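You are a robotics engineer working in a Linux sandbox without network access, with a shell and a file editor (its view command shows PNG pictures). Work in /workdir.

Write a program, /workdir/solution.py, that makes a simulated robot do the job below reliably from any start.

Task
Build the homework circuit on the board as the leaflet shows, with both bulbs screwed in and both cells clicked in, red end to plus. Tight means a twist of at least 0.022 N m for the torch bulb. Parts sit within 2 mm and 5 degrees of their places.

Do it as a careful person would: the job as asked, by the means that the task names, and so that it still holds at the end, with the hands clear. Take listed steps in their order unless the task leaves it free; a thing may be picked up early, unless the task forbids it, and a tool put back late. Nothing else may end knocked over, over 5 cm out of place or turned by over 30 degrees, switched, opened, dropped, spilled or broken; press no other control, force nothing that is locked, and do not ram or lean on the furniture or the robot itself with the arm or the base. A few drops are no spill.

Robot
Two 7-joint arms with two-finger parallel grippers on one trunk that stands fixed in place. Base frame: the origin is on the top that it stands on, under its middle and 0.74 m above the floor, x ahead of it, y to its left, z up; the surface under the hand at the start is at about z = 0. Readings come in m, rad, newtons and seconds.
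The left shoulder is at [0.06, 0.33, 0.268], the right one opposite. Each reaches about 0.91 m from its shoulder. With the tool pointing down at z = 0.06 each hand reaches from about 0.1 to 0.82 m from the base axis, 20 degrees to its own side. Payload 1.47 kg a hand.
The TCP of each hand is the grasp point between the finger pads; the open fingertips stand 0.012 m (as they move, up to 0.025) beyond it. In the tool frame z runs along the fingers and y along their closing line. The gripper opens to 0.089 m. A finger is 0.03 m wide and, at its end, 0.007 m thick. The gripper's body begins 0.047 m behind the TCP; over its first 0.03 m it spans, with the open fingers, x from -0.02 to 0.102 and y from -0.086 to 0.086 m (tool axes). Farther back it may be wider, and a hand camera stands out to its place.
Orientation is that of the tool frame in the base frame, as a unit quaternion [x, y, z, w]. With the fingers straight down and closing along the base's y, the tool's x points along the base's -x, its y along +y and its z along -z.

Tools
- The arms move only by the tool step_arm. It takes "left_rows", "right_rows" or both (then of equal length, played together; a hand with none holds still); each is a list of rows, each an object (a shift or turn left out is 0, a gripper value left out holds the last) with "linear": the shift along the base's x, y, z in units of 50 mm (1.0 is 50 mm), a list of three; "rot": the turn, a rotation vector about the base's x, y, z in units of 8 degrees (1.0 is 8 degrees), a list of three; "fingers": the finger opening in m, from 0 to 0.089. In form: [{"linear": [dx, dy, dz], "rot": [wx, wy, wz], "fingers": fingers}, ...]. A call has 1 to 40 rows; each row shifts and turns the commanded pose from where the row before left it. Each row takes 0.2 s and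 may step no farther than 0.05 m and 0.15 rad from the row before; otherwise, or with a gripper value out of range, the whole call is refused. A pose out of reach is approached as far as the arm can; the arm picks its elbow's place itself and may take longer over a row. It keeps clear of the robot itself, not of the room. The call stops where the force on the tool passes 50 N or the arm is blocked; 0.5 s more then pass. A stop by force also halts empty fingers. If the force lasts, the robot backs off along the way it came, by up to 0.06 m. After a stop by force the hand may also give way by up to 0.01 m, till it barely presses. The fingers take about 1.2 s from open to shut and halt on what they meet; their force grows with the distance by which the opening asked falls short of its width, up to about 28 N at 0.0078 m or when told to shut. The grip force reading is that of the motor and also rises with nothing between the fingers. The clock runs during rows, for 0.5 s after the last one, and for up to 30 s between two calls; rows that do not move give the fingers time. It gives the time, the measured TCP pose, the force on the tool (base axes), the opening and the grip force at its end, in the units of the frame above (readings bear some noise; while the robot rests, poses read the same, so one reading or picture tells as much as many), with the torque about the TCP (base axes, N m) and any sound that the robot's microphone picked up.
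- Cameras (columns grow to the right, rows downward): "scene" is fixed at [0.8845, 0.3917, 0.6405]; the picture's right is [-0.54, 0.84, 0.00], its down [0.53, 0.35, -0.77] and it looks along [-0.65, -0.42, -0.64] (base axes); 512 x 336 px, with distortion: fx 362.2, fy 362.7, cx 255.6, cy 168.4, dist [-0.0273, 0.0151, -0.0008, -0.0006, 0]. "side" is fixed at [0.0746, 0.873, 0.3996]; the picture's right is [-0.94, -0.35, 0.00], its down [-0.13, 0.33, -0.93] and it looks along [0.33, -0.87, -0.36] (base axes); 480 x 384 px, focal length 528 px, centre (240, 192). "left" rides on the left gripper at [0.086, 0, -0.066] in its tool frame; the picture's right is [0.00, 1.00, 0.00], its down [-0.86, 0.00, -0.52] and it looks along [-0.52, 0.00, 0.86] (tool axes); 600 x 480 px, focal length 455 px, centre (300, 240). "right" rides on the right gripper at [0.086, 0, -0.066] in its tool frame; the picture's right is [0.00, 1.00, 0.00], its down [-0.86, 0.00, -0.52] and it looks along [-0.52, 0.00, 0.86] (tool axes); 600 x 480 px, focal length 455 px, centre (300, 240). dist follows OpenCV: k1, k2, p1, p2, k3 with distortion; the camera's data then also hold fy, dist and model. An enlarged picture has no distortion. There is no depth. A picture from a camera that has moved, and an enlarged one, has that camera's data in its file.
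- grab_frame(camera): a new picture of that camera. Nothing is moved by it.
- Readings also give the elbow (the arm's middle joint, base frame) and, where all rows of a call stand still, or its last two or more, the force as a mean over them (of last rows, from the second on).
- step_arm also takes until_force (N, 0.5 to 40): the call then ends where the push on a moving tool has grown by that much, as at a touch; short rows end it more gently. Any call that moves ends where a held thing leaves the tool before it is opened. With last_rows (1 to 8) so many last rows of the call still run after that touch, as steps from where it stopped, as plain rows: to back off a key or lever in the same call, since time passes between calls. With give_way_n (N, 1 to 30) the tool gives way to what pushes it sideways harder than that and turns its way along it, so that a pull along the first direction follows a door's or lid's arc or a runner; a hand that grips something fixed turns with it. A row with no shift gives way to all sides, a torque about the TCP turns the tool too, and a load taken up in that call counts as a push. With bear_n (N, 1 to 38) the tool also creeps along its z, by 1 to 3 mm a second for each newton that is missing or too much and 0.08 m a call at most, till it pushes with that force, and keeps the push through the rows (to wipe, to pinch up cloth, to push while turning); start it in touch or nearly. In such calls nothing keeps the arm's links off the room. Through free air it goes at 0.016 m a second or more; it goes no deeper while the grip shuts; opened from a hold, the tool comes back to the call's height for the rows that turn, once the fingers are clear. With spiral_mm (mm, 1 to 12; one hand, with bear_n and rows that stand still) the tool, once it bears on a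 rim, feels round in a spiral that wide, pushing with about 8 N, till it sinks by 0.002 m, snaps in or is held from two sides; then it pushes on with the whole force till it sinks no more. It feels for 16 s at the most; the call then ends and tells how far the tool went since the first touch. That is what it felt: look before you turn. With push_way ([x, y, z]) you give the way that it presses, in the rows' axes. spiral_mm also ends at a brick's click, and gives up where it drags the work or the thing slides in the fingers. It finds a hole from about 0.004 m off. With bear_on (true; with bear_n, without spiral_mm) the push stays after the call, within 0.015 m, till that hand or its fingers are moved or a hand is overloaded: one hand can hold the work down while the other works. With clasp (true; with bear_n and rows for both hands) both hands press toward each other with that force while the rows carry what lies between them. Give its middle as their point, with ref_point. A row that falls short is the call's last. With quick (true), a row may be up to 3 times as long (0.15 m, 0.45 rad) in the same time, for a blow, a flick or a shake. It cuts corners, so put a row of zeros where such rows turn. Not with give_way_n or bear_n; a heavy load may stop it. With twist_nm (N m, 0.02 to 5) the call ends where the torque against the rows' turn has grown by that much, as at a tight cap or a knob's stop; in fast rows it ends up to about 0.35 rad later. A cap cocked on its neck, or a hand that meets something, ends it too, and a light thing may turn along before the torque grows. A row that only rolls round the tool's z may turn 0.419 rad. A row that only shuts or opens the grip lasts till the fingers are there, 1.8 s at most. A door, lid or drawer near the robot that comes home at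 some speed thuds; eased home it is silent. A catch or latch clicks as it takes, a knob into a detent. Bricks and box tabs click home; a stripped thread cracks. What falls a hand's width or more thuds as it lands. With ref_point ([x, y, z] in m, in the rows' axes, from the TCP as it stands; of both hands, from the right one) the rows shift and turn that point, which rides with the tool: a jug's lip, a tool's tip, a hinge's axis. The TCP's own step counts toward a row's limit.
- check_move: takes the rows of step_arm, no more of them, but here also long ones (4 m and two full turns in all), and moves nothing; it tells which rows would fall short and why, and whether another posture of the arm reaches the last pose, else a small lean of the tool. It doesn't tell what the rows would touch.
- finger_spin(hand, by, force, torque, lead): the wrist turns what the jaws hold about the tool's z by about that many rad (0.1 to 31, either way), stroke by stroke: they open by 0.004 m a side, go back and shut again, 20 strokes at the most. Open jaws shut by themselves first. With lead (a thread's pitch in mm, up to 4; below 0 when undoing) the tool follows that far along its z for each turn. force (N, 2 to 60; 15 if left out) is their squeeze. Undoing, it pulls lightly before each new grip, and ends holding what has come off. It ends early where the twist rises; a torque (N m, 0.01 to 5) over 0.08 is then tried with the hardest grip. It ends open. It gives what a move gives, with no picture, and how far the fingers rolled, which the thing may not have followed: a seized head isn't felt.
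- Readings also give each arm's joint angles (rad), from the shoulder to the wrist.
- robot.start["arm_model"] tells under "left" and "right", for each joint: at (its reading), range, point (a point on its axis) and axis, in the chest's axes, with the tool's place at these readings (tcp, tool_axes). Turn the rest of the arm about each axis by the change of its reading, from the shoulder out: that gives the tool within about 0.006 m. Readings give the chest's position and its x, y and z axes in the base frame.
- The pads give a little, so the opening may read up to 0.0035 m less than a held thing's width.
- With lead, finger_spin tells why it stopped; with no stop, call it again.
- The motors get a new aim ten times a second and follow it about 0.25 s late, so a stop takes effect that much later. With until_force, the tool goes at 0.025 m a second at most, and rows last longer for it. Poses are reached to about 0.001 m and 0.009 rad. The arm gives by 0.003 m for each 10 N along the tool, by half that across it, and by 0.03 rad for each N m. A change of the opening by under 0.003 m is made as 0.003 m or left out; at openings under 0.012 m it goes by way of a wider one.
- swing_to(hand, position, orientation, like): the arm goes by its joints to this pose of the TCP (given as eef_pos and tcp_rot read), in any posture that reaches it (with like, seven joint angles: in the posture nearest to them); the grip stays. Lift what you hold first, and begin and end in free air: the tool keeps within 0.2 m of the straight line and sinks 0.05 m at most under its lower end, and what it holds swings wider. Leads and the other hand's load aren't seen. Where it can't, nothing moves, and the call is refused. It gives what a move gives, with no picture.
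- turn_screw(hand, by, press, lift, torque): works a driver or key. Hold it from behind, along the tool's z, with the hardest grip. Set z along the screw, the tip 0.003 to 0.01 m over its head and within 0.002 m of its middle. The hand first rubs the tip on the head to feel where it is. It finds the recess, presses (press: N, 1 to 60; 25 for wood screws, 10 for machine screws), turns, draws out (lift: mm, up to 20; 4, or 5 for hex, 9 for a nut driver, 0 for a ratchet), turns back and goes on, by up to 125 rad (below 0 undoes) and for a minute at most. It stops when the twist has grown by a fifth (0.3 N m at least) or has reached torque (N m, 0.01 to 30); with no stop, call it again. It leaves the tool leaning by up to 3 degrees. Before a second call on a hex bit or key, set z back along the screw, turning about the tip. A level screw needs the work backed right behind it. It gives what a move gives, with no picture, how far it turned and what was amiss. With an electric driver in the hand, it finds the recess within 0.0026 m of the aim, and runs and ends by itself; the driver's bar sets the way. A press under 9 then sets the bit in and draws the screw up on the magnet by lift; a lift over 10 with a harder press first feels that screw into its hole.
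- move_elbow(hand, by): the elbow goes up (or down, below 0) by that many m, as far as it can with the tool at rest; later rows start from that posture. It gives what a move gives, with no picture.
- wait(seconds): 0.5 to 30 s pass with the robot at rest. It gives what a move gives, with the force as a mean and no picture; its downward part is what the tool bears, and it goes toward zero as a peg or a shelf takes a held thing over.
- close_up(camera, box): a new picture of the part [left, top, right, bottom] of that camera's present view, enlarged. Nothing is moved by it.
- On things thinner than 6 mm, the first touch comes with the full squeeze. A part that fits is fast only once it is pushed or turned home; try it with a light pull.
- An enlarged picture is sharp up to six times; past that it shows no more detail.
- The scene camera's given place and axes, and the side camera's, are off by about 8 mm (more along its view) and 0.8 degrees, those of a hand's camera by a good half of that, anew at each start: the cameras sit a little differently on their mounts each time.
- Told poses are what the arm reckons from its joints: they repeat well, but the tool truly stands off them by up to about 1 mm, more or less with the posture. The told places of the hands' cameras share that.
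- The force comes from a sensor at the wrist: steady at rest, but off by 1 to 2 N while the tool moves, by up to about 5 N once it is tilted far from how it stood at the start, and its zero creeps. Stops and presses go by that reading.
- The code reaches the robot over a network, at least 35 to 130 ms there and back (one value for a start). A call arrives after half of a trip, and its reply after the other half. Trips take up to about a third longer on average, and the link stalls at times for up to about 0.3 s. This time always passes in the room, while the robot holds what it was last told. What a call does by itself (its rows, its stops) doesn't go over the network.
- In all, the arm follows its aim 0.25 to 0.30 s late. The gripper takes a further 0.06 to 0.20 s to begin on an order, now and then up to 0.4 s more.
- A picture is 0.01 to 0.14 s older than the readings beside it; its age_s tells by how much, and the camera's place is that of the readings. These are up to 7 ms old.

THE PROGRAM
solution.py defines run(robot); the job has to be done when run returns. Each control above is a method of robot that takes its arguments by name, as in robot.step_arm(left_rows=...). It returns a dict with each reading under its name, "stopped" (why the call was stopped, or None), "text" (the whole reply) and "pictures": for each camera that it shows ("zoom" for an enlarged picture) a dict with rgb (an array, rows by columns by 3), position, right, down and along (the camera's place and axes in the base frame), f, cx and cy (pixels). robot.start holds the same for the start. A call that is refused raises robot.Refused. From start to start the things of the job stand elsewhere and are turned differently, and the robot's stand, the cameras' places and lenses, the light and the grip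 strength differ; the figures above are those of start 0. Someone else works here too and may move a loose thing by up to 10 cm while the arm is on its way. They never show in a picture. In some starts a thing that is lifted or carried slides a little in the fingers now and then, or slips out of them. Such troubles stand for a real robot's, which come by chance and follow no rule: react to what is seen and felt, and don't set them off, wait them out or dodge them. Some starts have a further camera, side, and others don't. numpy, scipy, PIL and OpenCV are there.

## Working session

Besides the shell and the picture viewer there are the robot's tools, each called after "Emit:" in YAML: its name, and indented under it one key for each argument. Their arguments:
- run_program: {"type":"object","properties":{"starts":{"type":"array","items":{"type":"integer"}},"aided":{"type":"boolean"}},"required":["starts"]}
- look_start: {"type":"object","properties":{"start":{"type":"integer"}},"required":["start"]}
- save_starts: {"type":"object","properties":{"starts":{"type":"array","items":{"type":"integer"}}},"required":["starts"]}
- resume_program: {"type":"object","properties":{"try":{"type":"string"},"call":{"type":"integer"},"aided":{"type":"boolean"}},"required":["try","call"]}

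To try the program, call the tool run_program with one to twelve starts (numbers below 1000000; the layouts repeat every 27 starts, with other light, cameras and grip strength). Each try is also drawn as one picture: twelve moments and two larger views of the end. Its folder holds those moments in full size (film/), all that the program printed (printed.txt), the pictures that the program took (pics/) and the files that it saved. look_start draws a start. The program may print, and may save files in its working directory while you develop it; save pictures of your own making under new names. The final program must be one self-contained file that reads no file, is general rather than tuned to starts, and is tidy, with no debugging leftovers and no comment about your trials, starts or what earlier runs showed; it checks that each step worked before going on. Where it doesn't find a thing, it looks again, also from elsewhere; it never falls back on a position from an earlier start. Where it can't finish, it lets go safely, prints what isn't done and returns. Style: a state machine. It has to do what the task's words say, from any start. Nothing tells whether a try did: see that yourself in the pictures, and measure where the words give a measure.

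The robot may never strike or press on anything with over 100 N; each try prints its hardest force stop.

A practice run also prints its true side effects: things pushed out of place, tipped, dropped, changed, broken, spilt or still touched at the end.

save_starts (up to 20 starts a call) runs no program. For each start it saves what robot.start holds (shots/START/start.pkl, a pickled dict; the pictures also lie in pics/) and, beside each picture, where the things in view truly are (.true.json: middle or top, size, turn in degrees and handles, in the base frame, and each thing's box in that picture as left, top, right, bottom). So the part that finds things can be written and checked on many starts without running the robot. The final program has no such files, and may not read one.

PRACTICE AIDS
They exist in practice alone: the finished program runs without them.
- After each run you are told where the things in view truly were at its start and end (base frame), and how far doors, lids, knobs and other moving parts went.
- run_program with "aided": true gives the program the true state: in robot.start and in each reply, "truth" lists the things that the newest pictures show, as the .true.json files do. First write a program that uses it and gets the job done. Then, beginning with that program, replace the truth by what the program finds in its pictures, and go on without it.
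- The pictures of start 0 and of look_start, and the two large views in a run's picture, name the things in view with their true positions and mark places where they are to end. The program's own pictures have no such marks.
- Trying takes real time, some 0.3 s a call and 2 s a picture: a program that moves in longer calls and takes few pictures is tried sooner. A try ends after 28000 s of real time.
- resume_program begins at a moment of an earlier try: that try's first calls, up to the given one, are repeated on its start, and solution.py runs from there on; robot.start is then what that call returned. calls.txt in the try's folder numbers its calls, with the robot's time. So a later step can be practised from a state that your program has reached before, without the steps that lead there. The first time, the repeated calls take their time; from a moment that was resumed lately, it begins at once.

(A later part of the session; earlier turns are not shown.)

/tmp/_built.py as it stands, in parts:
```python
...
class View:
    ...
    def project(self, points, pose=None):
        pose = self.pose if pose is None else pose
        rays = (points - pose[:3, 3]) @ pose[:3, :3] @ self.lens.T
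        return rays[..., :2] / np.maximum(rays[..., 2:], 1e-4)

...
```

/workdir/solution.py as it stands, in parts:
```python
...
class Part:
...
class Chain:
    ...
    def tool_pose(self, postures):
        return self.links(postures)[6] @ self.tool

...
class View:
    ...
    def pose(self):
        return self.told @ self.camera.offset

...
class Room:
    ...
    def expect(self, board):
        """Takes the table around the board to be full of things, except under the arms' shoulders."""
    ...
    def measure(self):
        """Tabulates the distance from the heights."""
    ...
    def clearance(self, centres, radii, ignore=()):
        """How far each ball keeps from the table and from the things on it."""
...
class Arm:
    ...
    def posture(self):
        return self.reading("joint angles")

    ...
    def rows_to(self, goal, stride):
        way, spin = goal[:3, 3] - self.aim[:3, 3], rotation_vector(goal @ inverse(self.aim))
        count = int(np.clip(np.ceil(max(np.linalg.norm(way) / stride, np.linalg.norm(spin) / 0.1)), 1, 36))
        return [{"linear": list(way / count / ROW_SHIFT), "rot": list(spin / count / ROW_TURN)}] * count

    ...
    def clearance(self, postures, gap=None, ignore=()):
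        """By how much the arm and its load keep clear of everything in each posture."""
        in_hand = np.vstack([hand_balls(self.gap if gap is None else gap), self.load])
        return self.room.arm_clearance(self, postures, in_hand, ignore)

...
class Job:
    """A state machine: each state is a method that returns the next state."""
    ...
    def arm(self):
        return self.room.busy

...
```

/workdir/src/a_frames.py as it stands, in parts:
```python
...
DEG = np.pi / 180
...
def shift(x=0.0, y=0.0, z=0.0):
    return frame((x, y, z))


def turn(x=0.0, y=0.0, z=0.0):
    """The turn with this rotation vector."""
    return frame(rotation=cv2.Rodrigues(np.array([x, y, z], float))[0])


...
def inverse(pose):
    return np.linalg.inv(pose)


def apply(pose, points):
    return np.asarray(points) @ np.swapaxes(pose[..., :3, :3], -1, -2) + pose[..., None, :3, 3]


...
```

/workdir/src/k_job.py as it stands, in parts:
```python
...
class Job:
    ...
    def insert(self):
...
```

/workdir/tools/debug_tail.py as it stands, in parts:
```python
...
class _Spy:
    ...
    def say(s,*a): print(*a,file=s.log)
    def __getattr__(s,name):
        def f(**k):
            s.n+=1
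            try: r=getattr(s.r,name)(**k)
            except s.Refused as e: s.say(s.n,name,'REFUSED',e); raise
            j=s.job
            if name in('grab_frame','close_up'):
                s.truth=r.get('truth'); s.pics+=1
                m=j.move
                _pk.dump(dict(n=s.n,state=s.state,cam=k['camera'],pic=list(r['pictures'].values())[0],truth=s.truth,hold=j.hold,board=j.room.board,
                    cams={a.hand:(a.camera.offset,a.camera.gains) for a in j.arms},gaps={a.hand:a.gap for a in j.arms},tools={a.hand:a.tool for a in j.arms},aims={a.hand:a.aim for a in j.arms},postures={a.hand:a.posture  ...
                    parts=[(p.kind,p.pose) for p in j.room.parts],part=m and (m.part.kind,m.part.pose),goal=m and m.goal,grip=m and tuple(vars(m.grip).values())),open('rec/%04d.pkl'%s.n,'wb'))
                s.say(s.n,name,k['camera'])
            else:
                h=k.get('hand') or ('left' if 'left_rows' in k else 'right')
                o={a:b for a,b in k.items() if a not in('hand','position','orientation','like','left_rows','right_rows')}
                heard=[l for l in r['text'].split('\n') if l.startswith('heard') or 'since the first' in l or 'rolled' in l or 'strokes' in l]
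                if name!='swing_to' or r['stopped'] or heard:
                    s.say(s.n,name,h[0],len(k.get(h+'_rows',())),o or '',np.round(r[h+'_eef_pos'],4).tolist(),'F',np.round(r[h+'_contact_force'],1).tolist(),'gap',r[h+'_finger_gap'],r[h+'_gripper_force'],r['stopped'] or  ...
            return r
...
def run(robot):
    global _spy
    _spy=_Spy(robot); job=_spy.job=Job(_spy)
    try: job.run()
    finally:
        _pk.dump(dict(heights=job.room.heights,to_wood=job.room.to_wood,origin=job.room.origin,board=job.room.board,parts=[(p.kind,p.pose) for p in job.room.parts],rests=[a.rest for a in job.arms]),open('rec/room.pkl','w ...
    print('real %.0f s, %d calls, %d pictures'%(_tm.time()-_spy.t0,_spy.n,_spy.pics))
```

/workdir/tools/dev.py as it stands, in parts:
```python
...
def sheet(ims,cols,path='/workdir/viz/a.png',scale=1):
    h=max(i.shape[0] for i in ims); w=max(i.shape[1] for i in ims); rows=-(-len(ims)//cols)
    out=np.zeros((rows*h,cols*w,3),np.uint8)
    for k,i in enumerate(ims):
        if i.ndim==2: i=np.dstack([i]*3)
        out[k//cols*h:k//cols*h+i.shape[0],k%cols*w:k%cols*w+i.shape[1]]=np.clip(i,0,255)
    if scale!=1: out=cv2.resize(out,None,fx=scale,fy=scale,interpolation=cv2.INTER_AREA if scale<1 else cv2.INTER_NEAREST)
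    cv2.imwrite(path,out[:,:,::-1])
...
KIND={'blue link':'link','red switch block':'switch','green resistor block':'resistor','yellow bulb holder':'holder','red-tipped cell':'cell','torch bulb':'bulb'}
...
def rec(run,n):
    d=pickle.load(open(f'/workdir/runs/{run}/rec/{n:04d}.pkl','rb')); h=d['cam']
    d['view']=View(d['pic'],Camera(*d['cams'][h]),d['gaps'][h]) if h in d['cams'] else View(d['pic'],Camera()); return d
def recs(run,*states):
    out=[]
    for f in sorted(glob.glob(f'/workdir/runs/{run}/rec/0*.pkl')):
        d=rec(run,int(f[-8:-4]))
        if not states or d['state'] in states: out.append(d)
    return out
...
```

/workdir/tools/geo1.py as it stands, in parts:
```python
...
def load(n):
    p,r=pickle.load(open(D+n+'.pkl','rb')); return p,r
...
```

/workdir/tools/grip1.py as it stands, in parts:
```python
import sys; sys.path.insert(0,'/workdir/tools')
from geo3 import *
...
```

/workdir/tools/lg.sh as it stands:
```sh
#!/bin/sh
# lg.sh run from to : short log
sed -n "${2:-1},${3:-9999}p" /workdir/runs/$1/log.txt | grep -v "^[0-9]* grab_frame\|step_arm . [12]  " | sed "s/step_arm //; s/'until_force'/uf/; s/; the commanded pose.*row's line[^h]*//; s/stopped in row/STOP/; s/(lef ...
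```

```bash
cd /workdir; n=$(grep -n "== approach.* cell" runs/015_start0/log.txt | head -1 | cut -d: -f1); W=175 tools/lg.sh 015_start0 $n $((n+50)); n=$(grep -n "== approach.* bulb.*slot" runs/015_start0/log.txt | tail -1 | cut -d: -f1); W=260 tools/lg.sh 015_start0 $n; grep "== approach" runs/015_start0/log.txt | cut -c12-160 | sed 's/Grip(by_ends=//; s/flipped=//' | tail -9; grep -c spiral runs/015_start*/log.txt
```

```text
== approach t=487 cell left G(F, F, lean=0, offset=0.0) slot cost 1.2 [ 0.123 -0.102  0.007] -> [0.385 0.019 0.023]
   part cell hits 50/59 sure 0.85 moved [ 1.4  0.7 -0. ] [-0.  -0.   0.2] err [-0.3 -0.8 -0. ] yaw -180.0/180.0
== grasp t=500
334 l 15 {uf: 4.0} [0.1215, -0.103, 0.0281] F [-0.1, 0.3, -0.1] gap 0.0231 0.0 
338 l 7  [0.1213, -0.1022, 0.0833] F [-0.1, 0.1, -0.5] gap 0.0143 28.4 
== carry t=509
== align t=511
   part cell hits 37/57 sure 0.58 moved [-0. -0. -0.] [-0.  0.  0.] err [-0.2 -0.7 -0.4] yaw -90.2/-90.0
   part cell hits 37/57 sure 0.56 moved [-0.2 -0.   0.3] [-0.   0.6  0. ] err [-0.2 -0.5 -0.1] yaw -90.2/-90.0
   board share 0.94 n 49 moved [-0.4 -0.7 -0.4] [0.02 0.06 0.03]
341 l 10 {uf: 4.0} [0.3854, 0.0189, 0.064] F [-0.2, 0.2, -0.4] gap 0.0141 28.2 
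   part cell hits 22/47 sure 0.41 moved [ 0.  -0.1  0. ] [ 0. -0.  0.] err [-0.5 -1.7 -0.2] yaw -90.4/-90.0
   part cell hits 24/57 sure 0.38 moved [ 0.5 -0.  -0.5] [-0.  -1.1  0. ] err [-0.5 -2.2 -0.6] yaw -90.4/-90.0
   board share 0.94 n 31 moved [-0.4 -0.8 -0.1] [ 0.06 -0.01  0.06]
343 l 3 {uf: 4.0} [0.3837, 0.0191, 0.0585] F [-0.2, 0.1, -0.2] gap 0.0141 27.7 
== insert t=517
344 l 19 {uf: 4.0} [0.3843, 0.0191, 0.0498] F [0.2, 0.3, -0.2] gap 0.0141 27.6 STOP 12 forcehe tool got
347 l 7  [0.3836, 0.0188, 0.1053] F [-0.2, 0.0, -0.3] gap 0.0229 0.1 
== press t=523
353 l 12 {uf: 4.0} [0.3846, 0.0195, 0.0663] F [-0.2, 0.2, 0.0] gap 0.0 22.9 
354 l 29 {uf: 20.0} [0.3858, 0.0191, 0.054] F [-0.4, 0.5, 1.0] gap 0.0 22.6 STOP 22 forcehe tool got heard: snap
355 l 17 {uf: 40.0} [0.3854, 0.0189, 0.0537] F [-8.9, 12.3, 35.3] gap 0.0 21.9 
356 l 7  [0.3835, 0.0197, 0.0931] F [-0.2, 0.3, -0.2] gap 0.0 22.3 
== check t=545
   board share 0.98 n 56 moved [-0.4 -0.5 -0.5] [-0.06 -0.08  0.04]
   part cell hits 34/60 sure 0.57 moved [-0.9  0.4 -0. ] [ 0.  -0.  -0.1] err [-0.  -0.2 -0.4] yaw -90.2/-90.0
== choose t=546
== approach t=546 cell left G(F, F, lean=0, offset=0.006) slot cost 1.6 [ 0.191 -0.07   0.007] -> [0.385 0.089 0.023]
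   part cell hits 52/60 sure 0.87 moved [ 1.6 -0.3 -0. ] [-0.  0. -0.] err [-0.9 -0.2 -0. ] yaw -131.8/-132.0
== grasp t=551
== approach t=839 bulb left G(F, T, lean=50, offset=0.0) slot cost 2.2 [ 0.16  -0.021  0.007] -> [0.245 0.02  0.052]
   part bulb hits 47/47 sure 1.00 moved [0.4 1.3 0. ] [ 0. -0. -0.] err [ 5.  -3.4  0.2] yaw 150.0/-100.0
== grasp t=852
521 l 15 {uf: 4.0} [0.1675, -0.0262, 0.0291] F [0.1, 0.1, -0.3] gap 0.022 0.0 
525 l 7  [0.1674, -0.0261, 0.0853] F [0.0, 0.2, -0.4] gap 0.0143 17.3 
== carry t=862
== align t=867
   part bulb hits 24/34 sure 0.71 moved [ 0.4  0.1 -0. ] [-0. -0.  0.] err [-0.6 -0.8  5.6] yaw -24.2/-111.0
   part bulb hits 20/39 sure 0.51 moved [ 1.5 -0.6  2.9] [  0.  -17.4  -0. ] err [-2.6 -2.9  4.5] yaw -119.3/-111.0
   board share 0.90 n 39 moved [ 0.3 -0.1 -0.2] [ 0.   -0.13 -0.07]
529 l 10 {uf: 4.0} [0.2335, -0.0001, 0.0816] F [-0.2, 0.2, -0.2] gap 0.0143 17.4 
   part bulb hits 24/35 sure 0.69 moved [ 0.4  0.1 -0. ] [-0.  0.  0.] err [-0.8 -1.1  5.2] yaw -52.4/-111.0
   part bulb hits 21/35 sure 0.60 moved [ 0.6 -0.1 -0.3] [ -0. -32.   0.] err [-0.9 -0.8  4.9] yaw -119.9/-111.0
   board share 0.83 n 41 moved [ 0.2 -0.1 -0.3] [ 0.01 -0.07 -0.06]
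531 l 3 {uf: 4.0} [0.2339, 0.0006, 0.0759] F [-0.2, 0.0, -0.2] gap 0.0143 17.7 
== insert t=872
532 l 19 {uf: 4.0} [0.2333, 0.0004, 0.0661] F [-0.3, 0.2, 0.0] gap 0.0143 17.2 STOP 13 forcehe tool got
533 l 3 {'bear_n': 6, 'spiral_mm': 3, 'push_way': [0, 0, -1]} [0.2334, 0.0006, 0.061] F [-0.8, -1.4, 5.5] gap 0.0143 16.5  the left tool went since the first touch: [-0.0001, 0.0008, -0.0003]
536 l 7  [0.2333, 0.0015, 0.114] F [-0.2, 0.1, -0.2] gap 0.0235 0.1 
== screw t=905
   part bulb hits 31/31 sure 1.00 moved [-0.  -0.1  0.3] [ 0.  0. -0.] err [-0.2 -0.6  6.3] yaw 137.7/-113.0
542 l 15 {uf: 4.0} [0.2452, 0.02, 0.0738] F [-0.2, 0.0, 0.0] gap 0.0235 0.0 
543 finger_spin l 0 {'by': 20, 'force': 20, 'torque': 0.06, 'lead': 1.8} [0.2446, 0.0198, 0.0696] F [-0.2, 0.0, -0.2] gap 0.0224 0.1 the twist at the wrist rose to the torque asked for fingers rolled: 11.973 strokes: 6
544 l 7  [0.2446, 0.02, 0.125] F [-0.4, -0.1, -0.2] gap 0.0224 0.1 
== check t=970
   board share 0.96 n 96 moved [ 0.  -0.5 -0.3] [-0.09 -0.03  0.04]
   part bulb hits 31/31 sure 0.88 moved [-0.  0. -0.] [ 0. -0. -0.] err [ 0.  -0.9  4.9] yaw -70.1/-108.0
== choose t=971
== finish t=971
 t=410 link right False, True, lean=-15, offset=0.0) slot cost 1.4 [0.119 0.219 0.008] -> [ 0.315 -0.051  0.02 ]
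 t=447 link right False, True, lean=-15, offset=0.0) slot cost 2.3 [0.042 0.211 0.008] -> [ 0.35  -0.086  0.02 ]
 t=487 cell left False, False, lean=0, offset=0.0) slot cost 1.2 [ 0.123 -0.102  0.007] -> [0.385 0.019 0.023]
 t=546 cell left False, False, lean=0, offset=0.006) slot cost 1.6 [ 0.191 -0.07   0.007] -> [0.385 0.089 0.023]
 t=605 bulb left True, True, lean=0, offset=-0.011) TABLE cost 1.8 [ 0.479 -0.143  0.007] -> [ 0.46  -0.041  0.007]
 t=644 bulb left False, True, lean=50, offset=0.0) slot cost 2.3 [ 0.46  -0.041  0.007] -> [0.315 0.019 0.052]
 t=674 bulb left False, True, lean=50, offset=0.0) slot cost 2.5 [ 0.455 -0.036  0.007] -> [0.315 0.019 0.052]
 t=800 bulb right True, False, lean=-20, offset=0.0) TABLE cost 4.1 [ 0.48  -0.301  0.007] -> [ 0.16  -0.021  0.007]
 t=839 bulb left False, True, lean=50, offset=0.0) slot cost 2.2 [ 0.16  -0.021  0.007] -> [0.245 0.02  0.052]
runs/015_start0/log.txt:2
runs/015_start1/log.txt:0
runs/015_start4/log.txt:2
runs/015_start9/log.txt:1
```

```bash
cd /workdir; grep -n -m2 -B6 REFUSED runs/015_start9/log.txt | cut -c1-200; grep -n -m2 -B6 REFUSED runs/015_start1/log.txt | cut -c1-200; sed -n '205,215p' runs/015_start9/calls.txt; ls runs/015_start9
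```

```text
151-   board share 0.95 n 114 moved [0.  0.5 0.1] [-0.04  0.09  0.02]
152-   part holder hits 95/100 sure 0.95 moved [-0.6  0.4 -0.2] [-0. -0. -0.] err [-0.2  0.6 -0. ] yaw -90.0/90.0
153-== choose t=299
154-== approach t=300 holder left Grip(by_ends=True, flipped=True, lean=-20, offset=0.0) TABLE cost 2.6 [ 0.105 -0.244  0.008] -> [ 0.24  -0.11   0.008]
155-201 step_arm l 1  [0.2684, 0.0693, 0.0973] F [-0.2, 0.5, -0.4] gap 0.0593 0.0 
156-202 step_arm l 2  [0.2684, 0.0694, 0.0973] F [-0.2, 0.6, -0.3] gap 0.0593 0.1 
157:204 swing_to REFUSED it found no way there; nothing moved
--
161-206 step_arm l 2  [0.2341, -0.0929, 0.0567] F [-0.2, 0.3, -0.1] gap 0.0684 0.1 
162-207 step_arm l 7  [0.2343, -0.0924, 0.1127] F [-0.4, 0.2, 0.1] gap 0.0684 0.1 
163-== choose t=307
164-== approach t=309 holder left Grip(by_ends=True, flipped=True, lean=-20, offset=0.0) TABLE cost 2.6 [ 0.105 -0.244  0.008] -> [ 0.24  -0.11   0.008]
165-208 step_arm l 1  [0.2342, -0.0924, 0.1125] F [-0.4, 0.3, 0.1] gap 0.0593 0.0 
166-209 step_arm l 2  [0.2342, -0.0924, 0.1125] F [-0.4, 0.4, 0.2] gap 0.0593 0.1 
167:210 swing_to REFUSED it found no way there; nothing moved
156-   board share 0.93 n 118 moved [1.3 0.2 0.3] [-0.05  0.09  0.22]
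157-   part holder hits 93/100 sure 0.93 moved [-0.3  0.1 -0.1] [ 0.  0. -0.] err [1.3 0.6 0.2] yaw 90.2/-90.0
158-== choose t=238
159-== approach t=243 holder left Grip(by_ends=False, flipped=False, lean=30, offset=0.0) slot cost 6.3 [0.157 0.348 0.008] -> [0.245 0.421 0.02 ]
160-170 step_arm l 1  [0.1267, 0.7047, 0.3996] F [0.0, -0.3, 0.1] gap 0.0273 0.0 
161-171 step_arm l 2  [0.1268, 0.7046, 0.3996] F [0.3, -0.4, 0.1] gap 0.0273 0.0 
162:179 swing_to REFUSED it found no way there; nothing moved
163-!! TROUBLE swing_to was refused: it found no way there; nothing moved
164-== recover t=258
165-== choose t=258
166-== approach t=260 holder left Grip(by_ends=False, flipped=False, lean=30, offset=0.0) slot cost 6.3 [0.157 0.348 0.008] -> [0.245 0.421 0.02 ]
167-180 step_arm l 1  [0.3464, 0.6109, 0.1196] F [-0.9, -1.5, 0.1] gap 0.0273 0.0 
168-181 step_arm l 2  [0.3464, 0.6109, 0.1196] F [-0.8, -1.5, -0.3] gap 0.0273 0.1 
169:182 swing_to REFUSED it found no way there; nothing moved
205 327.2 s step_arm
206 329.2 s step_arm
207 331.8 s step_arm
208 332.8 s step_arm
209 335.0 s step_arm
210 336.1 s step_arm
211 338.3 s step_arm
212 339.3 s step_arm
213 341.7 s step_arm
214 342.7 s step_arm
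215 345.0 s step_arm
calls.txt
film
film.png
log.txt
pics
printed.txt
rec
solution.py
```

```bash
cd /workdir; grep -n "== approach\|TROUBLE\|== search\|put_aside" runs/015_start4/log.txt | cut -c1-170 | sed 's/Grip(by_ends=//; s/flipped=//; s/== approach//'
```

```text
51: t=129 switch left False, True, lean=-15, offset=0.0) slot cost 1.2 [ 0.176 -0.236  0.008] -> [ 0.385 -0.15   0.02 ]
85: t=178 resistor right False, False, lean=0, offset=0.0) slot cost 0.7 [0.306 0.112 0.008] -> [ 0.28  -0.115  0.02 ]
119: t=219 holder left False, False, lean=0, offset=0.0) slot cost 0.5 [ 0.154 -0.144  0.008] -> [ 0.315 -0.08   0.02 ]
153: t=258 holder right False, True, lean=0, offset=0.006) slot cost 2.4 [ 0.439 -0.369  0.008] -> [ 0.245 -0.08   0.02 ]
188: t=325 link right False, True, lean=0, offset=0.0) slot cost 0.3 [0.363 0.257 0.008] -> [0.35  0.025 0.02 ]
223: t=375 link left False, False, lean=0, offset=0.0) slot cost 0.5 [0.39  0.134 0.008] -> [ 0.315 -0.01   0.02 ]
233:!! TROUBLE the fingers closed to 0.0047 m on the link
239: t=394 link right False, True, lean=0, offset=0.0) slot cost 0.6 [0.283 0.237 0.008] -> [ 0.315 -0.01   0.02 ]
273: t=437 link left False, False, lean=0, offset=0.0) slot cost 0.6 [ 0.169 -0.026  0.008] -> [ 0.28  -0.045  0.02 ]
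307: t=480 link right False, False, lean=0, offset=0.0) slot cost 0.7 [0.195 0.096 0.008] -> [ 0.315 -0.15   0.02 ]
341: t=528 link right False, True, lean=0, offset=0.0) slot cost 0.7 [0.389 0.133 0.008] -> [ 0.35  -0.185  0.02 ]
346:== search t=532
353:== search t=552
358: t=562 link right False, False, lean=-30, offset=-0.006) slot cost 3.8 [0.473 0.164 0.008] -> [ 0.35  -0.185  0.02 ]
361:!! TROUBLE the right arm did not get to where it was sent: None
364: t=572 link right False, False, lean=-30, offset=-0.006) slot cost 3.8 [0.473 0.164 0.008] -> [ 0.35  -0.185  0.02 ]
398: t=608 cell right False, False, lean=0, offset=0.006) slot cost 3.1 [ 0.574 -0.359  0.007] -> [ 0.385 -0.08   0.023]
442: t=657 cell left True, True, lean=20, offset=0.0) TABLE cost 1.3 [ 0.24  -0.386  0.007] -> [ 0.24  -0.26   0.007]
462: t=689 cell left False, False, lean=0, offset=0.0) slot cost 1.0 [ 0.24  -0.26   0.007] -> [ 0.385 -0.01   0.023]
506: t=740 bulb left False, True, lean=50, offset=0.0) slot cost 4.0 [ 0.34  -0.344  0.012] -> [ 0.315 -0.08   0.052]
525:!! TROUBLE the bulb met something above its place
534:!! TROUBLE the bulb met something above its place
536:== put_aside t=781
544:!! TROUBLE the bulb met something above its place
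546:== put_aside t=786
554:!! TROUBLE the bulb met something above its place
556:== put_aside t=792
564:!! TROUBLE the bulb met something above its place
566:== put_aside t=798
597: t=876 bulb left False, True, lean=0, offset=0.0) TABLE cost 0.6 [ 0.306 -0.257  0.007] -> [ 0.28  -0.26   0.007]
602:== search t=883
629: t=955 bulb right False, True, lean=15, offset=0.0) TABLE cost 2.4 [ 0.56  -0.486  0.007] -> [ 0.4   -0.26   0.007]
634:== search t=967
659:== search t=1028
682: t=1096 bulb right False, True, lean=15, offset=0.0) TABLE cost 2.4 [ 0.56  -0.487  0.007] -> [ 0.4   -0.26   0.007]
687:== search t=1108
712:== search t=1165
```

```bash
cd /workdir; W=190 tools/lg.sh 015_start4 223 238;  W=190 tools/lg.sh 015_start4 358 363; W=190 tools/lg.sh 015_start4 430 441;  W=190 tools/lg.sh 015_start4 506 535;  W=190 tools/lg.sh 015_start4 566 603
```

```text
== approach t=375 link left G(F, F, lean=0, offset=0.0) slot cost 0.5 [0.39  0.134 0.008] -> [ 0.315 -0.01   0.02 ]
   part link hits 84/89 sure 0.94 moved [-0.5 -0.4 -0. ] [-0.   0.   0.2] err [ 0.5  0.1 -0. ] yaw 19.4/19.0
== grasp t=387
259 l 15 {uf: 4.0} [0.3894, 0.1334, 0.0295] F [0.0, 0.3, 0.4] gap 0.0276 0.1 
!! TROUBLE the fingers closed to 0.0047 m on the link
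== recover t=391
264 l 7  [0.3894, 0.1334, 0.085] F [-0.3, -0.1, 0.1] gap 0.0139 0.1 
== choose t=394
== approach t=562 link right G(F, F, lean=-30, offset=-0.006) slot cost 3.8 [0.473 0.164 0.008] -> [ 0.35  -0.185  0.02 ]
!! TROUBLE the right arm did not get to where it was sent: None
== recover t=572
== choose t=572
438 r 12 {uf: 4.0} [0.3859, -0.0795, 0.0664] F [0.5, -0.1, -0.2] gap 0.0 22.2 
439 r 29 {uf: 20.0} [0.3865, -0.0797, 0.0548] F [-0.1, -0.1, 1.1] gap 0.0 23.0 STOP 22 forcehe tool got heard: snap
440 r 18 {uf: 40.0} [0.3868, -0.0795, 0.0546] F [-1.3, -0.7, 3.2] gap 0.0 22.2 STOP 18 forcehe tool got
441 r 7  [0.3874, -0.0789, 0.1093] F [0.5, 0.0, 0.1] gap 0.0 22.7 
== check t=654
   board share 0.98 n 59 moved [0.1 0.1 0. ] [ 0.02 -0.06  0.  ]
   part cell hits 39/62 sure 0.63 moved [3.8 0.5 0. ] [-0.  -0.   0.2] err [ 0.9 -3.3  0.1] yaw -89.8/-90.0
== choose t=655
== approach t=740 bulb left G(F, T, lean=50, offset=0.0) slot cost 4.0 [ 0.34  -0.344  0.012] -> [ 0.315 -0.08   0.052]
   part bulb hits 46/46 sure 1.00 moved [ 0.4 -0.3  0.1] [-0.  -0.1 -0.5] err [ 1.7  6.1 -0.2] yaw -101.0/79.0
== grasp t=748
508 l 15 {uf: 4.0} [0.3415, -0.3343, 0.0336] F [0.1, -0.8, 1.8] gap 0.0239 0.1 
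512 l 7  [0.3416, -0.3342, 0.0894] F [-0.1, -1.0, 1.3] gap 0.0167 17.4 
== carry t=763
== align t=773
   part bulb hits 31/47 sure 0.66 moved [ 0.8 -0.5  0. ] [-0. -0.  0.] err [0.3 0.5 5.8] yaw -27.7/-8.0
   part bulb hits 33/47 sure 0.70 moved [ 1.  -0.6 -0.6] [-0.  -5.7  0. ] err [-0.3  0.6  5.6] yaw -20.2/-8.0
   board share 0.79 n 67 moved [ 0.1 -0.6 -0.1] [0.09 0.08 0.05]
518 l 10 {uf: 4.0} [0.3372, -0.0875, 0.1036] F [-1.6, -1.1, -0.6] gap 0.0167 16.7 STOP 5 forcehe tool got
!! TROUBLE the bulb met something above its place
== recover t=776
== carry t=776
== align t=778
   part bulb hits 29/47 sure 0.62 moved [ 0.   0.1 -0. ] [-0. -0.  0.] err [0.4 0.4 6.4] yaw -37.4/-8.0
   part bulb hits 30/47 sure 0.64 moved [ 0.1  0.1 -0.4] [-0.  -2.8  0. ] err [0.1 0.5 6.4] yaw -21.3/-8.0
   board share 0.78 n 68 moved [-0.1 -0.5  0.2] [0.06 0.01 0.03]
521 l 10 {uf: 4.0} [0.3366, -0.087, 0.1033] F [-1.3, -1.0, -0.5] gap 0.0167 16.9 STOP 5 forcehe tool got
!! TROUBLE the bulb met something above its place
== recover t=781
== put_aside t=798
== carry t=798
== align t=800
   part bulb hits 22/40 sure 0.55 moved [-0.4  1.2  0. ] [-0. -0.  0.] err [1.2 0.2 6.5] yaw -37.3/-2.0
   part bulb hits 19/39 sure 0.49 moved [-2.6  1.3  2.5] [ -0.  -21.1   0. ] err [ 3.6 -0.5  8.7] yaw -20.0/-2.0
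   board share 0.93 n 68 moved [-0.2 -0.5  0.1] [0.06 0.04 0.05]
533 l 10 {uf: 4.0} [0.3365, -0.0887, 0.0807] F [-1.0, -0.8, -0.6] gap 0.0143 16.5 
   part bulb hits 21/38 sure 0.55 moved [-0.3  1.4  0. ] [-0. -0.  0.] err [0.9 0.4 5.6] yaw -35.6/-2.0
   part bulb hits 18/39 sure 0.46 moved [-0.4  1.2  1.8] [ -0.  -32.5   0. ] err [ 2.5 -0.4  5.6] yaw -20.0/-2.0
   board share 0.85 n 68 moved [-0.2 -0.4 -0.1] [ 0.11  0.05 -0.01]
535 l 3 {uf: 4.0} [0.3361, -0.0887, 0.0762] F [-1.5, -0.6, -0.8] gap 0.0143 16.3 
== insert t=806
536 l 19 {uf: 4.0} [0.3362, -0.0885, 0.0616] F [-1.5, -0.8, 0.4] gap 0.0143 15.0 STOP 18 forcehe tool got
539 l 7  [0.336, -0.0891, 0.1173] F [-1.2, -0.7, -0.2] gap 0.0236 0.1 
== screw t=814
   part bulb hits 31/31 sure 1.00 moved [-0.  -0.8 -0.1] [ 0.  -0.1 -0. ] err [-0.   0.7  6.3] yaw -35.9/0.0
545 l 15 {uf: 4.0} [0.3155, -0.0792, 0.0734] F [-0.4, -0.3, 0.6] gap 0.0236 0.0 
546 finger_spin l 0 {'by': 20, 'force': 20, 'torque': 0.06, 'lead': 1.8} [0.3149, -0.0799, 0.0707] F [-0.2, -0.2, 0.3] gap 0.022 0.2 the twist at the wrist rose to the torque asked for finge
547 l 7  [0.3146, -0.0799, 0.1261] F [-0.1, -0.1, 0.2] gap 0.022 0.0 
== check t=874
   board share 0.98 n 86 moved [-0.3 -0.4 -0.3] [0.06 0.04 0.07]
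   part bulb hits 28/31 sure 0.88 moved [-0. -0.  0.] [-0.  0. -0.] err [ 0.1 -0.1  5. ] yaw 121.8/1.0
== choose t=874
== approach t=876 bulb left G(F, T, lean=0, offset=0.0) TABLE cost 0.6 [ 0.306 -0.257  0.007] -> [ 0.28  -0.26   0.007]
   part bulb hits 0/47 sure 0.00 moved [0. 0. 0.] [0. 0. 0.] err [ 19.1 -29.4   0.2] yaw -10.6/-49.0
== search t=883
```

```bash
cd /workdir; cat > /tmp/t21.py <<'E'
import sys; sys.path.insert(0,'/workdir/tools')
from dev import *
run=sys.argv[1]; ims=[]
for n in sys.argv[2:]:
    n=int(n)
    while not os.path.exists(f'/workdir/runs/{run}/rec/{n:04d}.pkl'): n+=1
    d=rec(run,n); im=(255*(d['view'].rgb/255)**0.8).astype(np.uint8); cv2.putText(im,'%d %s %s'%(n,d['state'],d['cam']),(2,16),0,0.6,(255,255,0),2); ims.append(im)
sheet(ims,3 if len(ims)>4 else 2,scale=0.7 if len(ims)>4 else 0.85)
E
cp /tmp/t21.py tools/show.py; python tools/show.py 015_start4 506 511 517 520 532 549; python - <<'E'
import sys; sys.path.insert(0,'/workdir/tools')
from dev import *
for d in recs('015_start4'):
    if 440<d['n']<560: print(d['n'],d['state'],[(t['centre'],t['yaw']) for t in d['truth'] if 'bulb' in t['name'] and 'holder' not in t['name']])
E
```

```text
444 check [([0.311, -0.259, 0.007], -120.0), ([0.338, -0.35, 0.012], 79.0), ([0.336, -0.347, 0.007], -83.0)]
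456 approach [([0.311, -0.259, 0.007], -120.0), ([0.338, -0.35, 0.012], 79.0), ([0.336, -0.347, 0.007], -83.0)]
461 grasp [([0.311, -0.259, 0.007], -120.0), ([0.338, -0.35, 0.012], 79.0), ([0.336, -0.347, 0.007], -83.0)]
473 approach [([0.311, -0.259, 0.007], -120.0), ([0.338, -0.35, 0.012], 79.0), ([0.336, -0.347, 0.007], -83.0)]
478 grasp [([0.311, -0.259, 0.007], -120.0), ([0.338, -0.35, 0.012], 79.0), ([0.336, -0.347, 0.007], -83.0)]
482 align [([0.311, -0.259, 0.007], -120.0), ([0.338, -0.35, 0.012], 79.0)]
484 align [([0.311, -0.259, 0.007], -120.0), ([0.338, -0.35, 0.012], 79.0)]
490 press [([0.311, -0.259, 0.007], -120.0), ([0.338, -0.35, 0.012], 79.0)]
500 check [([0.311, -0.259, 0.007], -120.0), ([0.338, -0.35, 0.012], 79.0)]
506 approach [([0.311, -0.259, 0.007], -120.0), ([0.338, -0.35, 0.012], 79.0), ([0.336, -0.347, 0.007], -83.0)]
511 grasp [([0.311, -0.259, 0.007], -120.0), ([0.337, -0.351, 0.012], 7.0), ([0.332, -0.343, 0.007], -98.0)]
517 align [([0.287, -0.228, 0.007], -49.0), ([0.315, -0.081, 0.101], -8.0), ([0.306, -0.085, 0.106], -2.0)]
520 align [([0.287, -0.228, 0.007], -49.0), ([0.315, -0.081, 0.1], -8.0), ([0.307, -0.085, 0.106], 5.0)]
523 align [([0.287, -0.228, 0.007], -49.0), ([0.315, -0.08, 0.1], -8.0), ([0.307, -0.085, 0.107], 6.0)]
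526 align [([0.287, -0.228, 0.007], -49.0), ([0.314, -0.08, 0.1], -7.0), ([0.307, -0.085, 0.107], 11.0)]
529 align [([0.287, -0.228, 0.007], -49.0), ([0.314, -0.08, 0.101], -6.0), ([0.306, -0.085, 0.108], 25.0)]
532 align [([0.287, -0.228, 0.007], -49.0), ([0.314, -0.079, 0.1], -2.0), ([0.18, -0.115, 0.014], 12.0)]
534 align [([0.287, -0.228, 0.007], -49.0), ([0.315, -0.081, 0.066], -2.0), ([0.18, -0.115, 0.014], 12.0)]
544 screw [([0.287, -0.228, 0.007], -49.0), ([0.315, -0.081, 0.046], 0.0), ([0.18, -0.115, 0.014], 12.0)]
548 check [([0.287, -0.228, 0.007], -49.0), ([0.315, -0.08, 0.043], 1.0), ([0.18, -0.115, 0.014], 12.0)]
554 approach [([0.287, -0.228, 0.007], -49.0), ([0.315, -0.08, 0.043], 1.0), ([0.18, -0.115, 0.014], 12.0)]
```

View /workdir/viz/a.png

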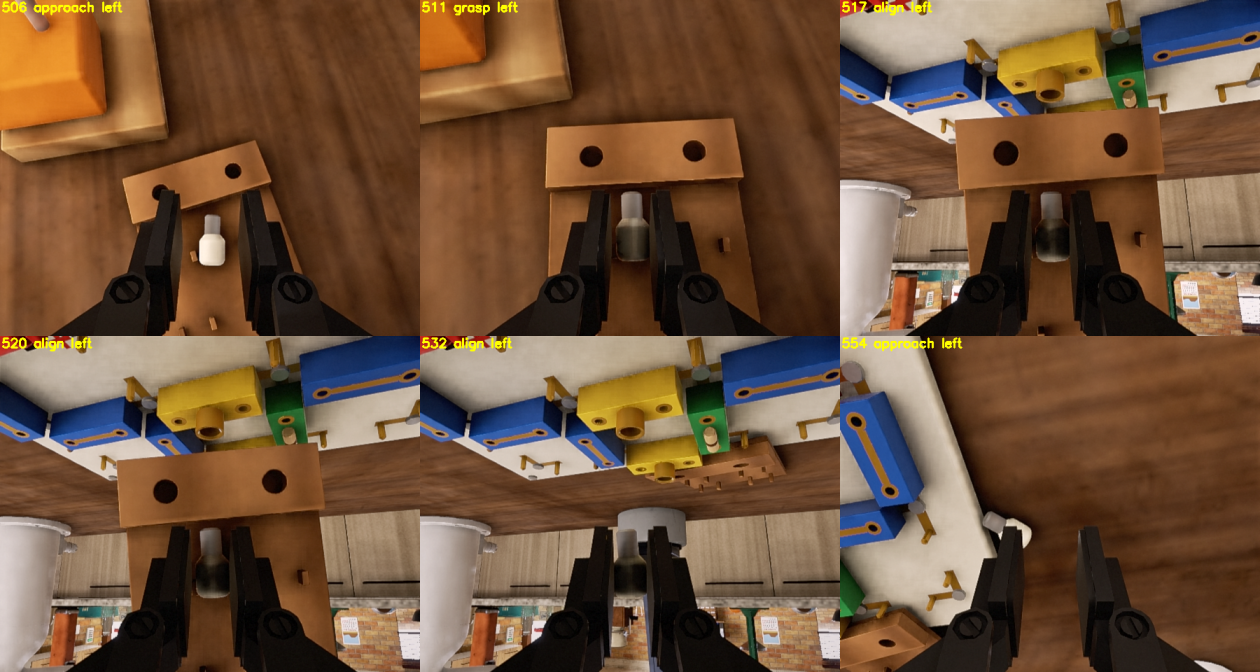

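```bash
cd /workdir; cat > /tmp/t22.py <<'E'
import sys; sys.path.insert(0,'/workdir/tools')
from dev import *
for st in range(27):
    T={}
    for f in glob.glob(f'/workdir/shots/{st}/pics/*.true.json'):
        j=json.load(open(f)); 
        for t in (j if isinstance(j,list) else j.get('things',[])):
            c=t.get('centre') or t.get('middle') or t.get('top'); T[t['name'],tuple(c)]=t
    rack=[t for (n,c),t in T.items() if 'rack' in n]
    if not rack: print(st,'no rack'); continue
    r=rack[0]; P=shift(*r['centre'][:2])@turn(z=r['yaw']*DEG); out=[]
    for (n,c),t in T.items():
        if n in KIND:
            l=apply(inverse(P),[c])[0]
            if abs(l[0])<r['size'][0]/2+.03 and abs(l[1])<r['size'][1]/2+.03: out.append((KIND[n],(l*1000).round().astype(int).tolist(),round(t['yaw']-r['yaw']),t.get('tilt')))
    print(st,r['centre'],r['yaw'],r['size'] if st==0 else '',out)
ims=[]
for run,ns in (('015_start4',(456,506,511)),('015_start0',())):
    for n in ns:
        d=rec(run,n); r=[t for t in d['truth'] if 'rack' in t['name']][0]; P=shift(*r['centre'][:2])@turn(z=r['yaw']*DEG); v=d['view']
        for z in (0.005,0.014):
            g=np.moveaxis(np.mgrid[-260:260,-200:200],0,-1)*0.00025; pts=apply(P,np.dstack([g,np.full(g.shape[:2],z)]).reshape(-1,3)); px=v.project(pts).reshape(520,400,2).astype(np.float32)
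            im=cv2.remap(v.rgb,px,None,cv2.INTER_CUBIC); im=(255*(im/255)**.7).astype(np.uint8); im[20::40,::4]=255; im[::4,::40]=255; ims.append(im)
sheet([ims[i] for i in (0,2,4,1,3,5)],3)
E
python /tmp/t22.py
```

```text
0 [0.388, -0.247, 0.007] -82.0 [0.112, 0.09, 0.013] []
1 [0.395, 0.177, 0.007] -90.0  []
2 no rack
3 [0.397, -0.321, 0.007] -86.0  [('cell', [-27, -60, 9], 248, 15)]
4 [0.336, -0.347, 0.007] -83.0  [('bulb', [3, 2, 12], 162, 93)]
5 [0.395, -0.323, 0.007] -90.0  [('bulb', [74, 17, 7], 27, 93)]
6 no rack
7 [0.395, -0.223, 0.007] -90.0  []
8 [0.395, -0.173, 0.007] -90.0  []
9 [0.363, -0.189, 0.007] -99.0  []
10 [0.395, -0.173, 0.007] -90.0  []
11 [0.395, -0.323, 0.007] -90.0  []
12 [0.345, -0.223, 0.007] -90.0  []
13 [0.395, -0.323, 0.007] -90.0  []
14 no rack
15 [0.378, -0.332, 0.007] -81.0  [('bulb', [5, 8, 12], 47, 93)]
16 no rack
17 no rack
18 [0.395, -0.323, 0.007] -90.0  []
19 [0.395, -0.323, 0.007] -90.0  []
20 [0.395, -0.223, 0.007] -90.0  []
21 [0.395, 0.177, 0.007] -90.0  [('cell', [72, -19, 7], 252, 0)]
22 [0.395, -0.223, 0.007] -90.0  []
23 [0.404, -0.331, 0.007] -91.0  [('cell', [-78, 32, 9], 207, 23)]
24 [0.395, -0.223, 0.007] -90.0  []
25 [0.395, -0.323, 0.007] -90.0  [('cell', [-83, -44, 7], 28, 78)]
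26 no rack
```

View /workdir/viz/a.png

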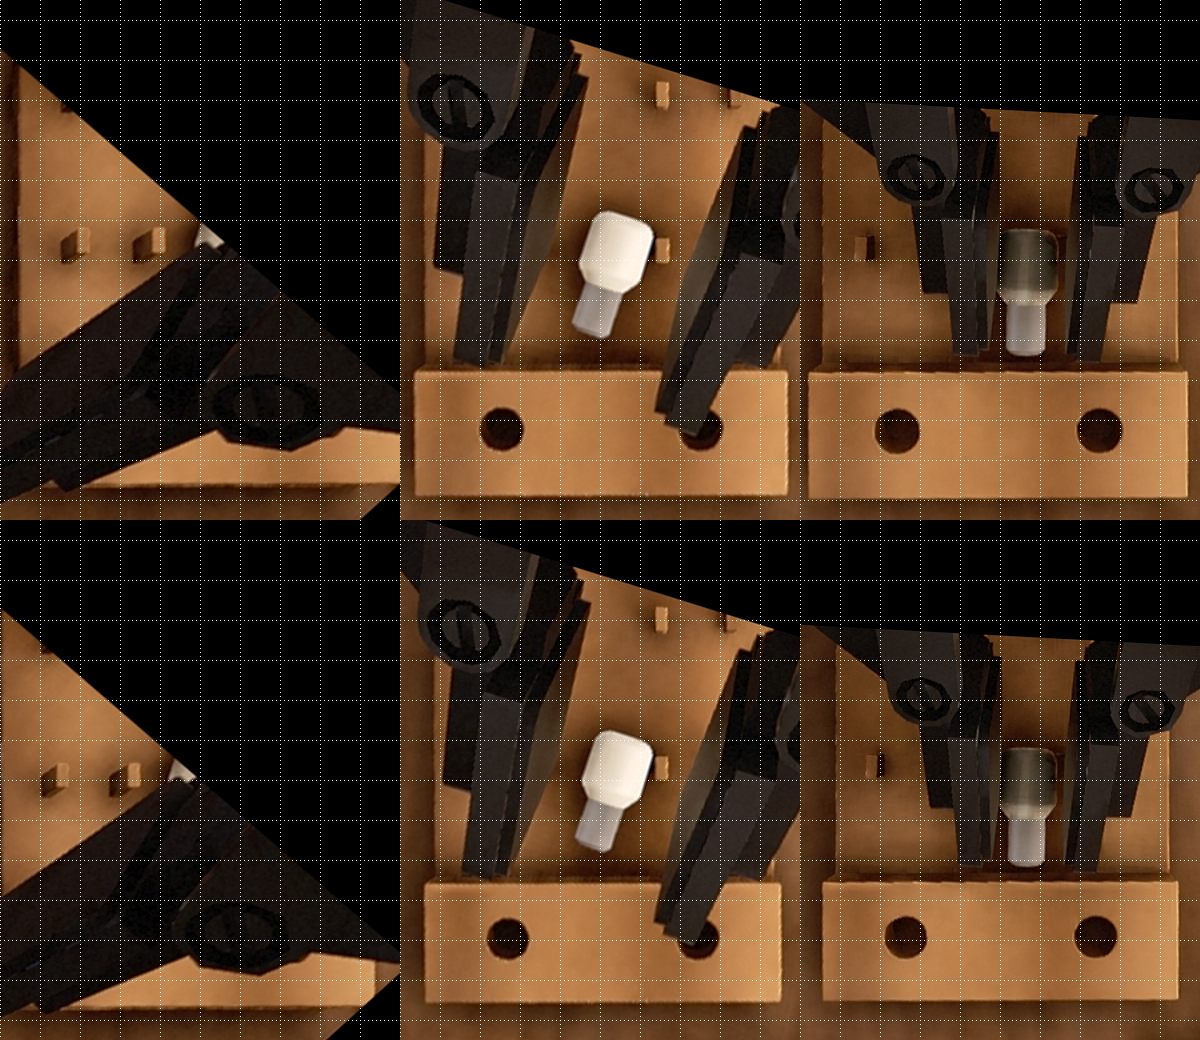

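```bash
cd /workdir; python - <<'E'
s=open('tools/debug_tail.py').read()
s=s.replace("except s.Refused as e: s.say(s.n,name,'REFUSED',e); raise","""except s.Refused as e:
                s.say(s.n,name,'REFUSED',e,{a:np.round(b,3).tolist() for a,b in k.items() if a in('position','like')},'from',s.job.arm.posture.tolist(),'clear',s.job.arm.clearance(np.linspace(s.job.arm.posture,k['like'],5)).round(3) if 'like' in k else '')
                if name=='swing_to' and _os.environ.get('X','1'):
                    a=s.job.arm; rows=a.rows_to(a.chain.tool_pose(np.array(k['like'])),0.03); s.say('   check_move',s.r.check_move(**{a.hand+'_rows':rows})['text'][:600].replace('\\n',' | '))
                raise""")
s=s.replace("""    _spy=_Spy(robot); job=_spy.job=Job(_spy)
    try: job.run()""","""    _spy=_Spy(robot)
    if _RESUME:
        base='/workdir/runs/%s/rec/'%_RESUME[0]; ld=lambda f:_pk.load(open(base+f,'rb')); _spy.start=ld('start.pkl'); _pk.dump(_spy.start,open('rec/start.pkl','wb'))
    job=_spy.job=Job(_spy)
    if _RESUME:
        r=ld('room.pkl'); d=ld('%04d.pkl'%_RESUME[1]); room=job.room; room.expect(r['board']); room.heights=r['heights']; room.to_wood=r['to_wood']; room.measure()
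        room.parts=[Part(*p) for p in d['parts']]; job.surveyed=True; _spy.n=_RESUME[2]
        for a,q in zip(job.arms,r['rests']):
            a.rest=q; a.reply=robot.start if a.hand+'_eef_pos' in robot.start else robot.wait(seconds=0.5); a.aim=a.tool; a.camera.offset,a.camera.gains=d['cams'][a.hand]
            if abs(a.posture-q).max()>0.1: room.busy=a
        for sl in job.slots:
            for p in room.parts:
                if p.kind==sl.kind and np.linalg.norm(p.pose[:3,3]-(room.board@sl.pose)[:3,3])<0.006: sl.part=p; sl.done=True
        job.get_bearings=_START(job) if '_START' in globals() else job.choose
    try: job.run()""")
open('tools/debug_tail.py','w').write(s)
E
cat > build.sh <<'E'
#!/bin/sh
# build.sh [debug [RUN RECNUMBER CALL [extra.py]]]
cd /workdir; cat src/[a-y]_*.py > solution.py
if [ "$1" = debug ]; then cat tools/debug_tail.py >> solution.py
 if [ -n "$2" ]; then echo "_RESUME=('$2',$3,$4)" >> solution.py; else echo "_RESUME=None" >> solution.py; fi
 [ -n "$5" ] && cat $5 >> solution.py
fi
python -c "import ast;ast.parse(open('solution.py').read())"; wc -l solution.py
E
cat > /tmp/x1.py <<'E'
MOST_SETBACKS=2
E
./build.sh debug 015_start9 200 200 /tmp/x1.py; ls runs/015_start9/rec | tail -3; ls runs/015_start1/rec | tail -3; sed -n '198,201p' runs/015_start9/calls.txt; grep -A8 "approach.*bulb.*TABLE" runs/015_start0/log.txt | grep "gap 0.02" | cut -c1-150
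```

```text
1853 solution.py
0200.pkl
room.pkl
start.pkl
0169.pkl
room.pkl
start.pkl
198 316.6 s step_arm
199 318.6 s step_arm
200 318.7 s grab_frame
201 321.7 s step_arm
412 step_arm l 1  [0.4661, -0.1433, 0.0284] F [-0.1, 0.3, 0.0] gap 0.0293 15.7 
498 step_arm r 1  [0.4776, -0.2941, 0.0307] F [-0.7, 2.0, -0.3] gap 0.0293 16.6 
```

Emit:
resume_program:
  try: "015_start9"
  call: 200
  aided: true

```text
start 9: the program ran to its end; ended at 340 s after 16 calls; force stops 0; side effects: none; picture: runs/016_start9/film.png
truly, at the start (base frame, m): blue link middle [0.107, 0.063, 0.008], turned 44.0 degrees; blue link middle [0.369, 0.275, 0.008], turned -152.0 degrees; blue link middle [0.072, 0.178, 0.008], turned -127.0 degrees; blue link middle [0.381, 0.215, 0.008], turned 169.0 degrees; blue link middle [0.16, 0.238, 0.008], turned 66.0 degrees; red switch block middle [0.246, -0.14, 0.014], turned -65.0 degrees; green resistor block middle [0.296, 0.331, 0.011], turned 8.0 degrees; yellow bulb holder middle [0.106, -0.244, 0.013], turned -3.0 degrees; yellow bulb holder middle [0.082, -0.055, 0.013], turned -177.0 degrees; torch bulb middle [0.186, -0.126, 0.007], turned -87.0 degrees; red-tipped cell middle [0.064, -0.196, 0.007], turned -140.0 degrees; torch bulb middle [0.564, -0.19, 0.007], turned -79.0 degrees; red-tipped cell middle [0.361, -0.078, 0.007], turned 25.0 degrees; circuit leaflet middle [0.557, 0.115, 0.133], turned -87.0 degrees; bulb and cell rack middle [0.363, -0.189, 0.007], turned -99.0 degrees; wooden push knob middle [0.315, 0.475, 0.017], turned -90.0 degrees
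truly, at the end (base frame, m): blue link middle [0.107, 0.063, 0.008], turned 44.0 degrees; blue link middle [0.369, 0.275, 0.008], turned -152.0 degrees; blue link middle [0.072, 0.178, 0.008], turned -127.0 degrees; blue link middle [0.381, 0.215, 0.008], turned 169.0 degrees; blue link middle [0.16, 0.238, 0.008], turned 66.0 degrees; red switch block middle [0.335, 0.0, 0.026], turned 90.0 degrees; green resistor block middle [0.23, 0.035, 0.023], turned 180.0 degrees; yellow bulb holder middle [0.106, -0.244, 0.013], turned -3.0 degrees; yellow bulb holder middle [0.265, 0.07, 0.025], turned 90.0 degrees; torch bulb middle [0.186, -0.126, 0.007], turned -87.0 degrees; red-tipped cell middle [0.064, -0.196, 0.007], turned -140.0 degrees; torch bulb middle [0.564, -0.19, 0.007], turned -79.0 degrees; red-tipped cell middle [0.361, -0.078, 0.007], turned 25.0 degrees; steel barrel middle [0.195, 0.565, 0.045], turned -90.0 degrees; white piston middle [0.29, 0.565, 0.066], turned -90.0 degrees
approach: swing_to was refused: it found no way there; nothing moved
approach: swing_to was refused: it found no way there; nothing moved
not done: the holder at (-0.070, 0.000) on the board
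not done: the link at (0.035, 0.105) on the board
not done: the link at (0.000, 0.070) on the board
not done: the link at (-0.035, 0.035) on the board
not done: the link at (0.000, -0.070) on the board
not done: the link at (0.035, -0.105) on the board
not done: the cell at (0.070, 0.000) on the board
not done: the cell at (0.070, 0.070) on the board
not done: the bulb at (0.000, 0.000) on the board
not done: the bulb at (-0.070, 0.000) on the board
real 16 s, 214 calls, 0 pictures
```

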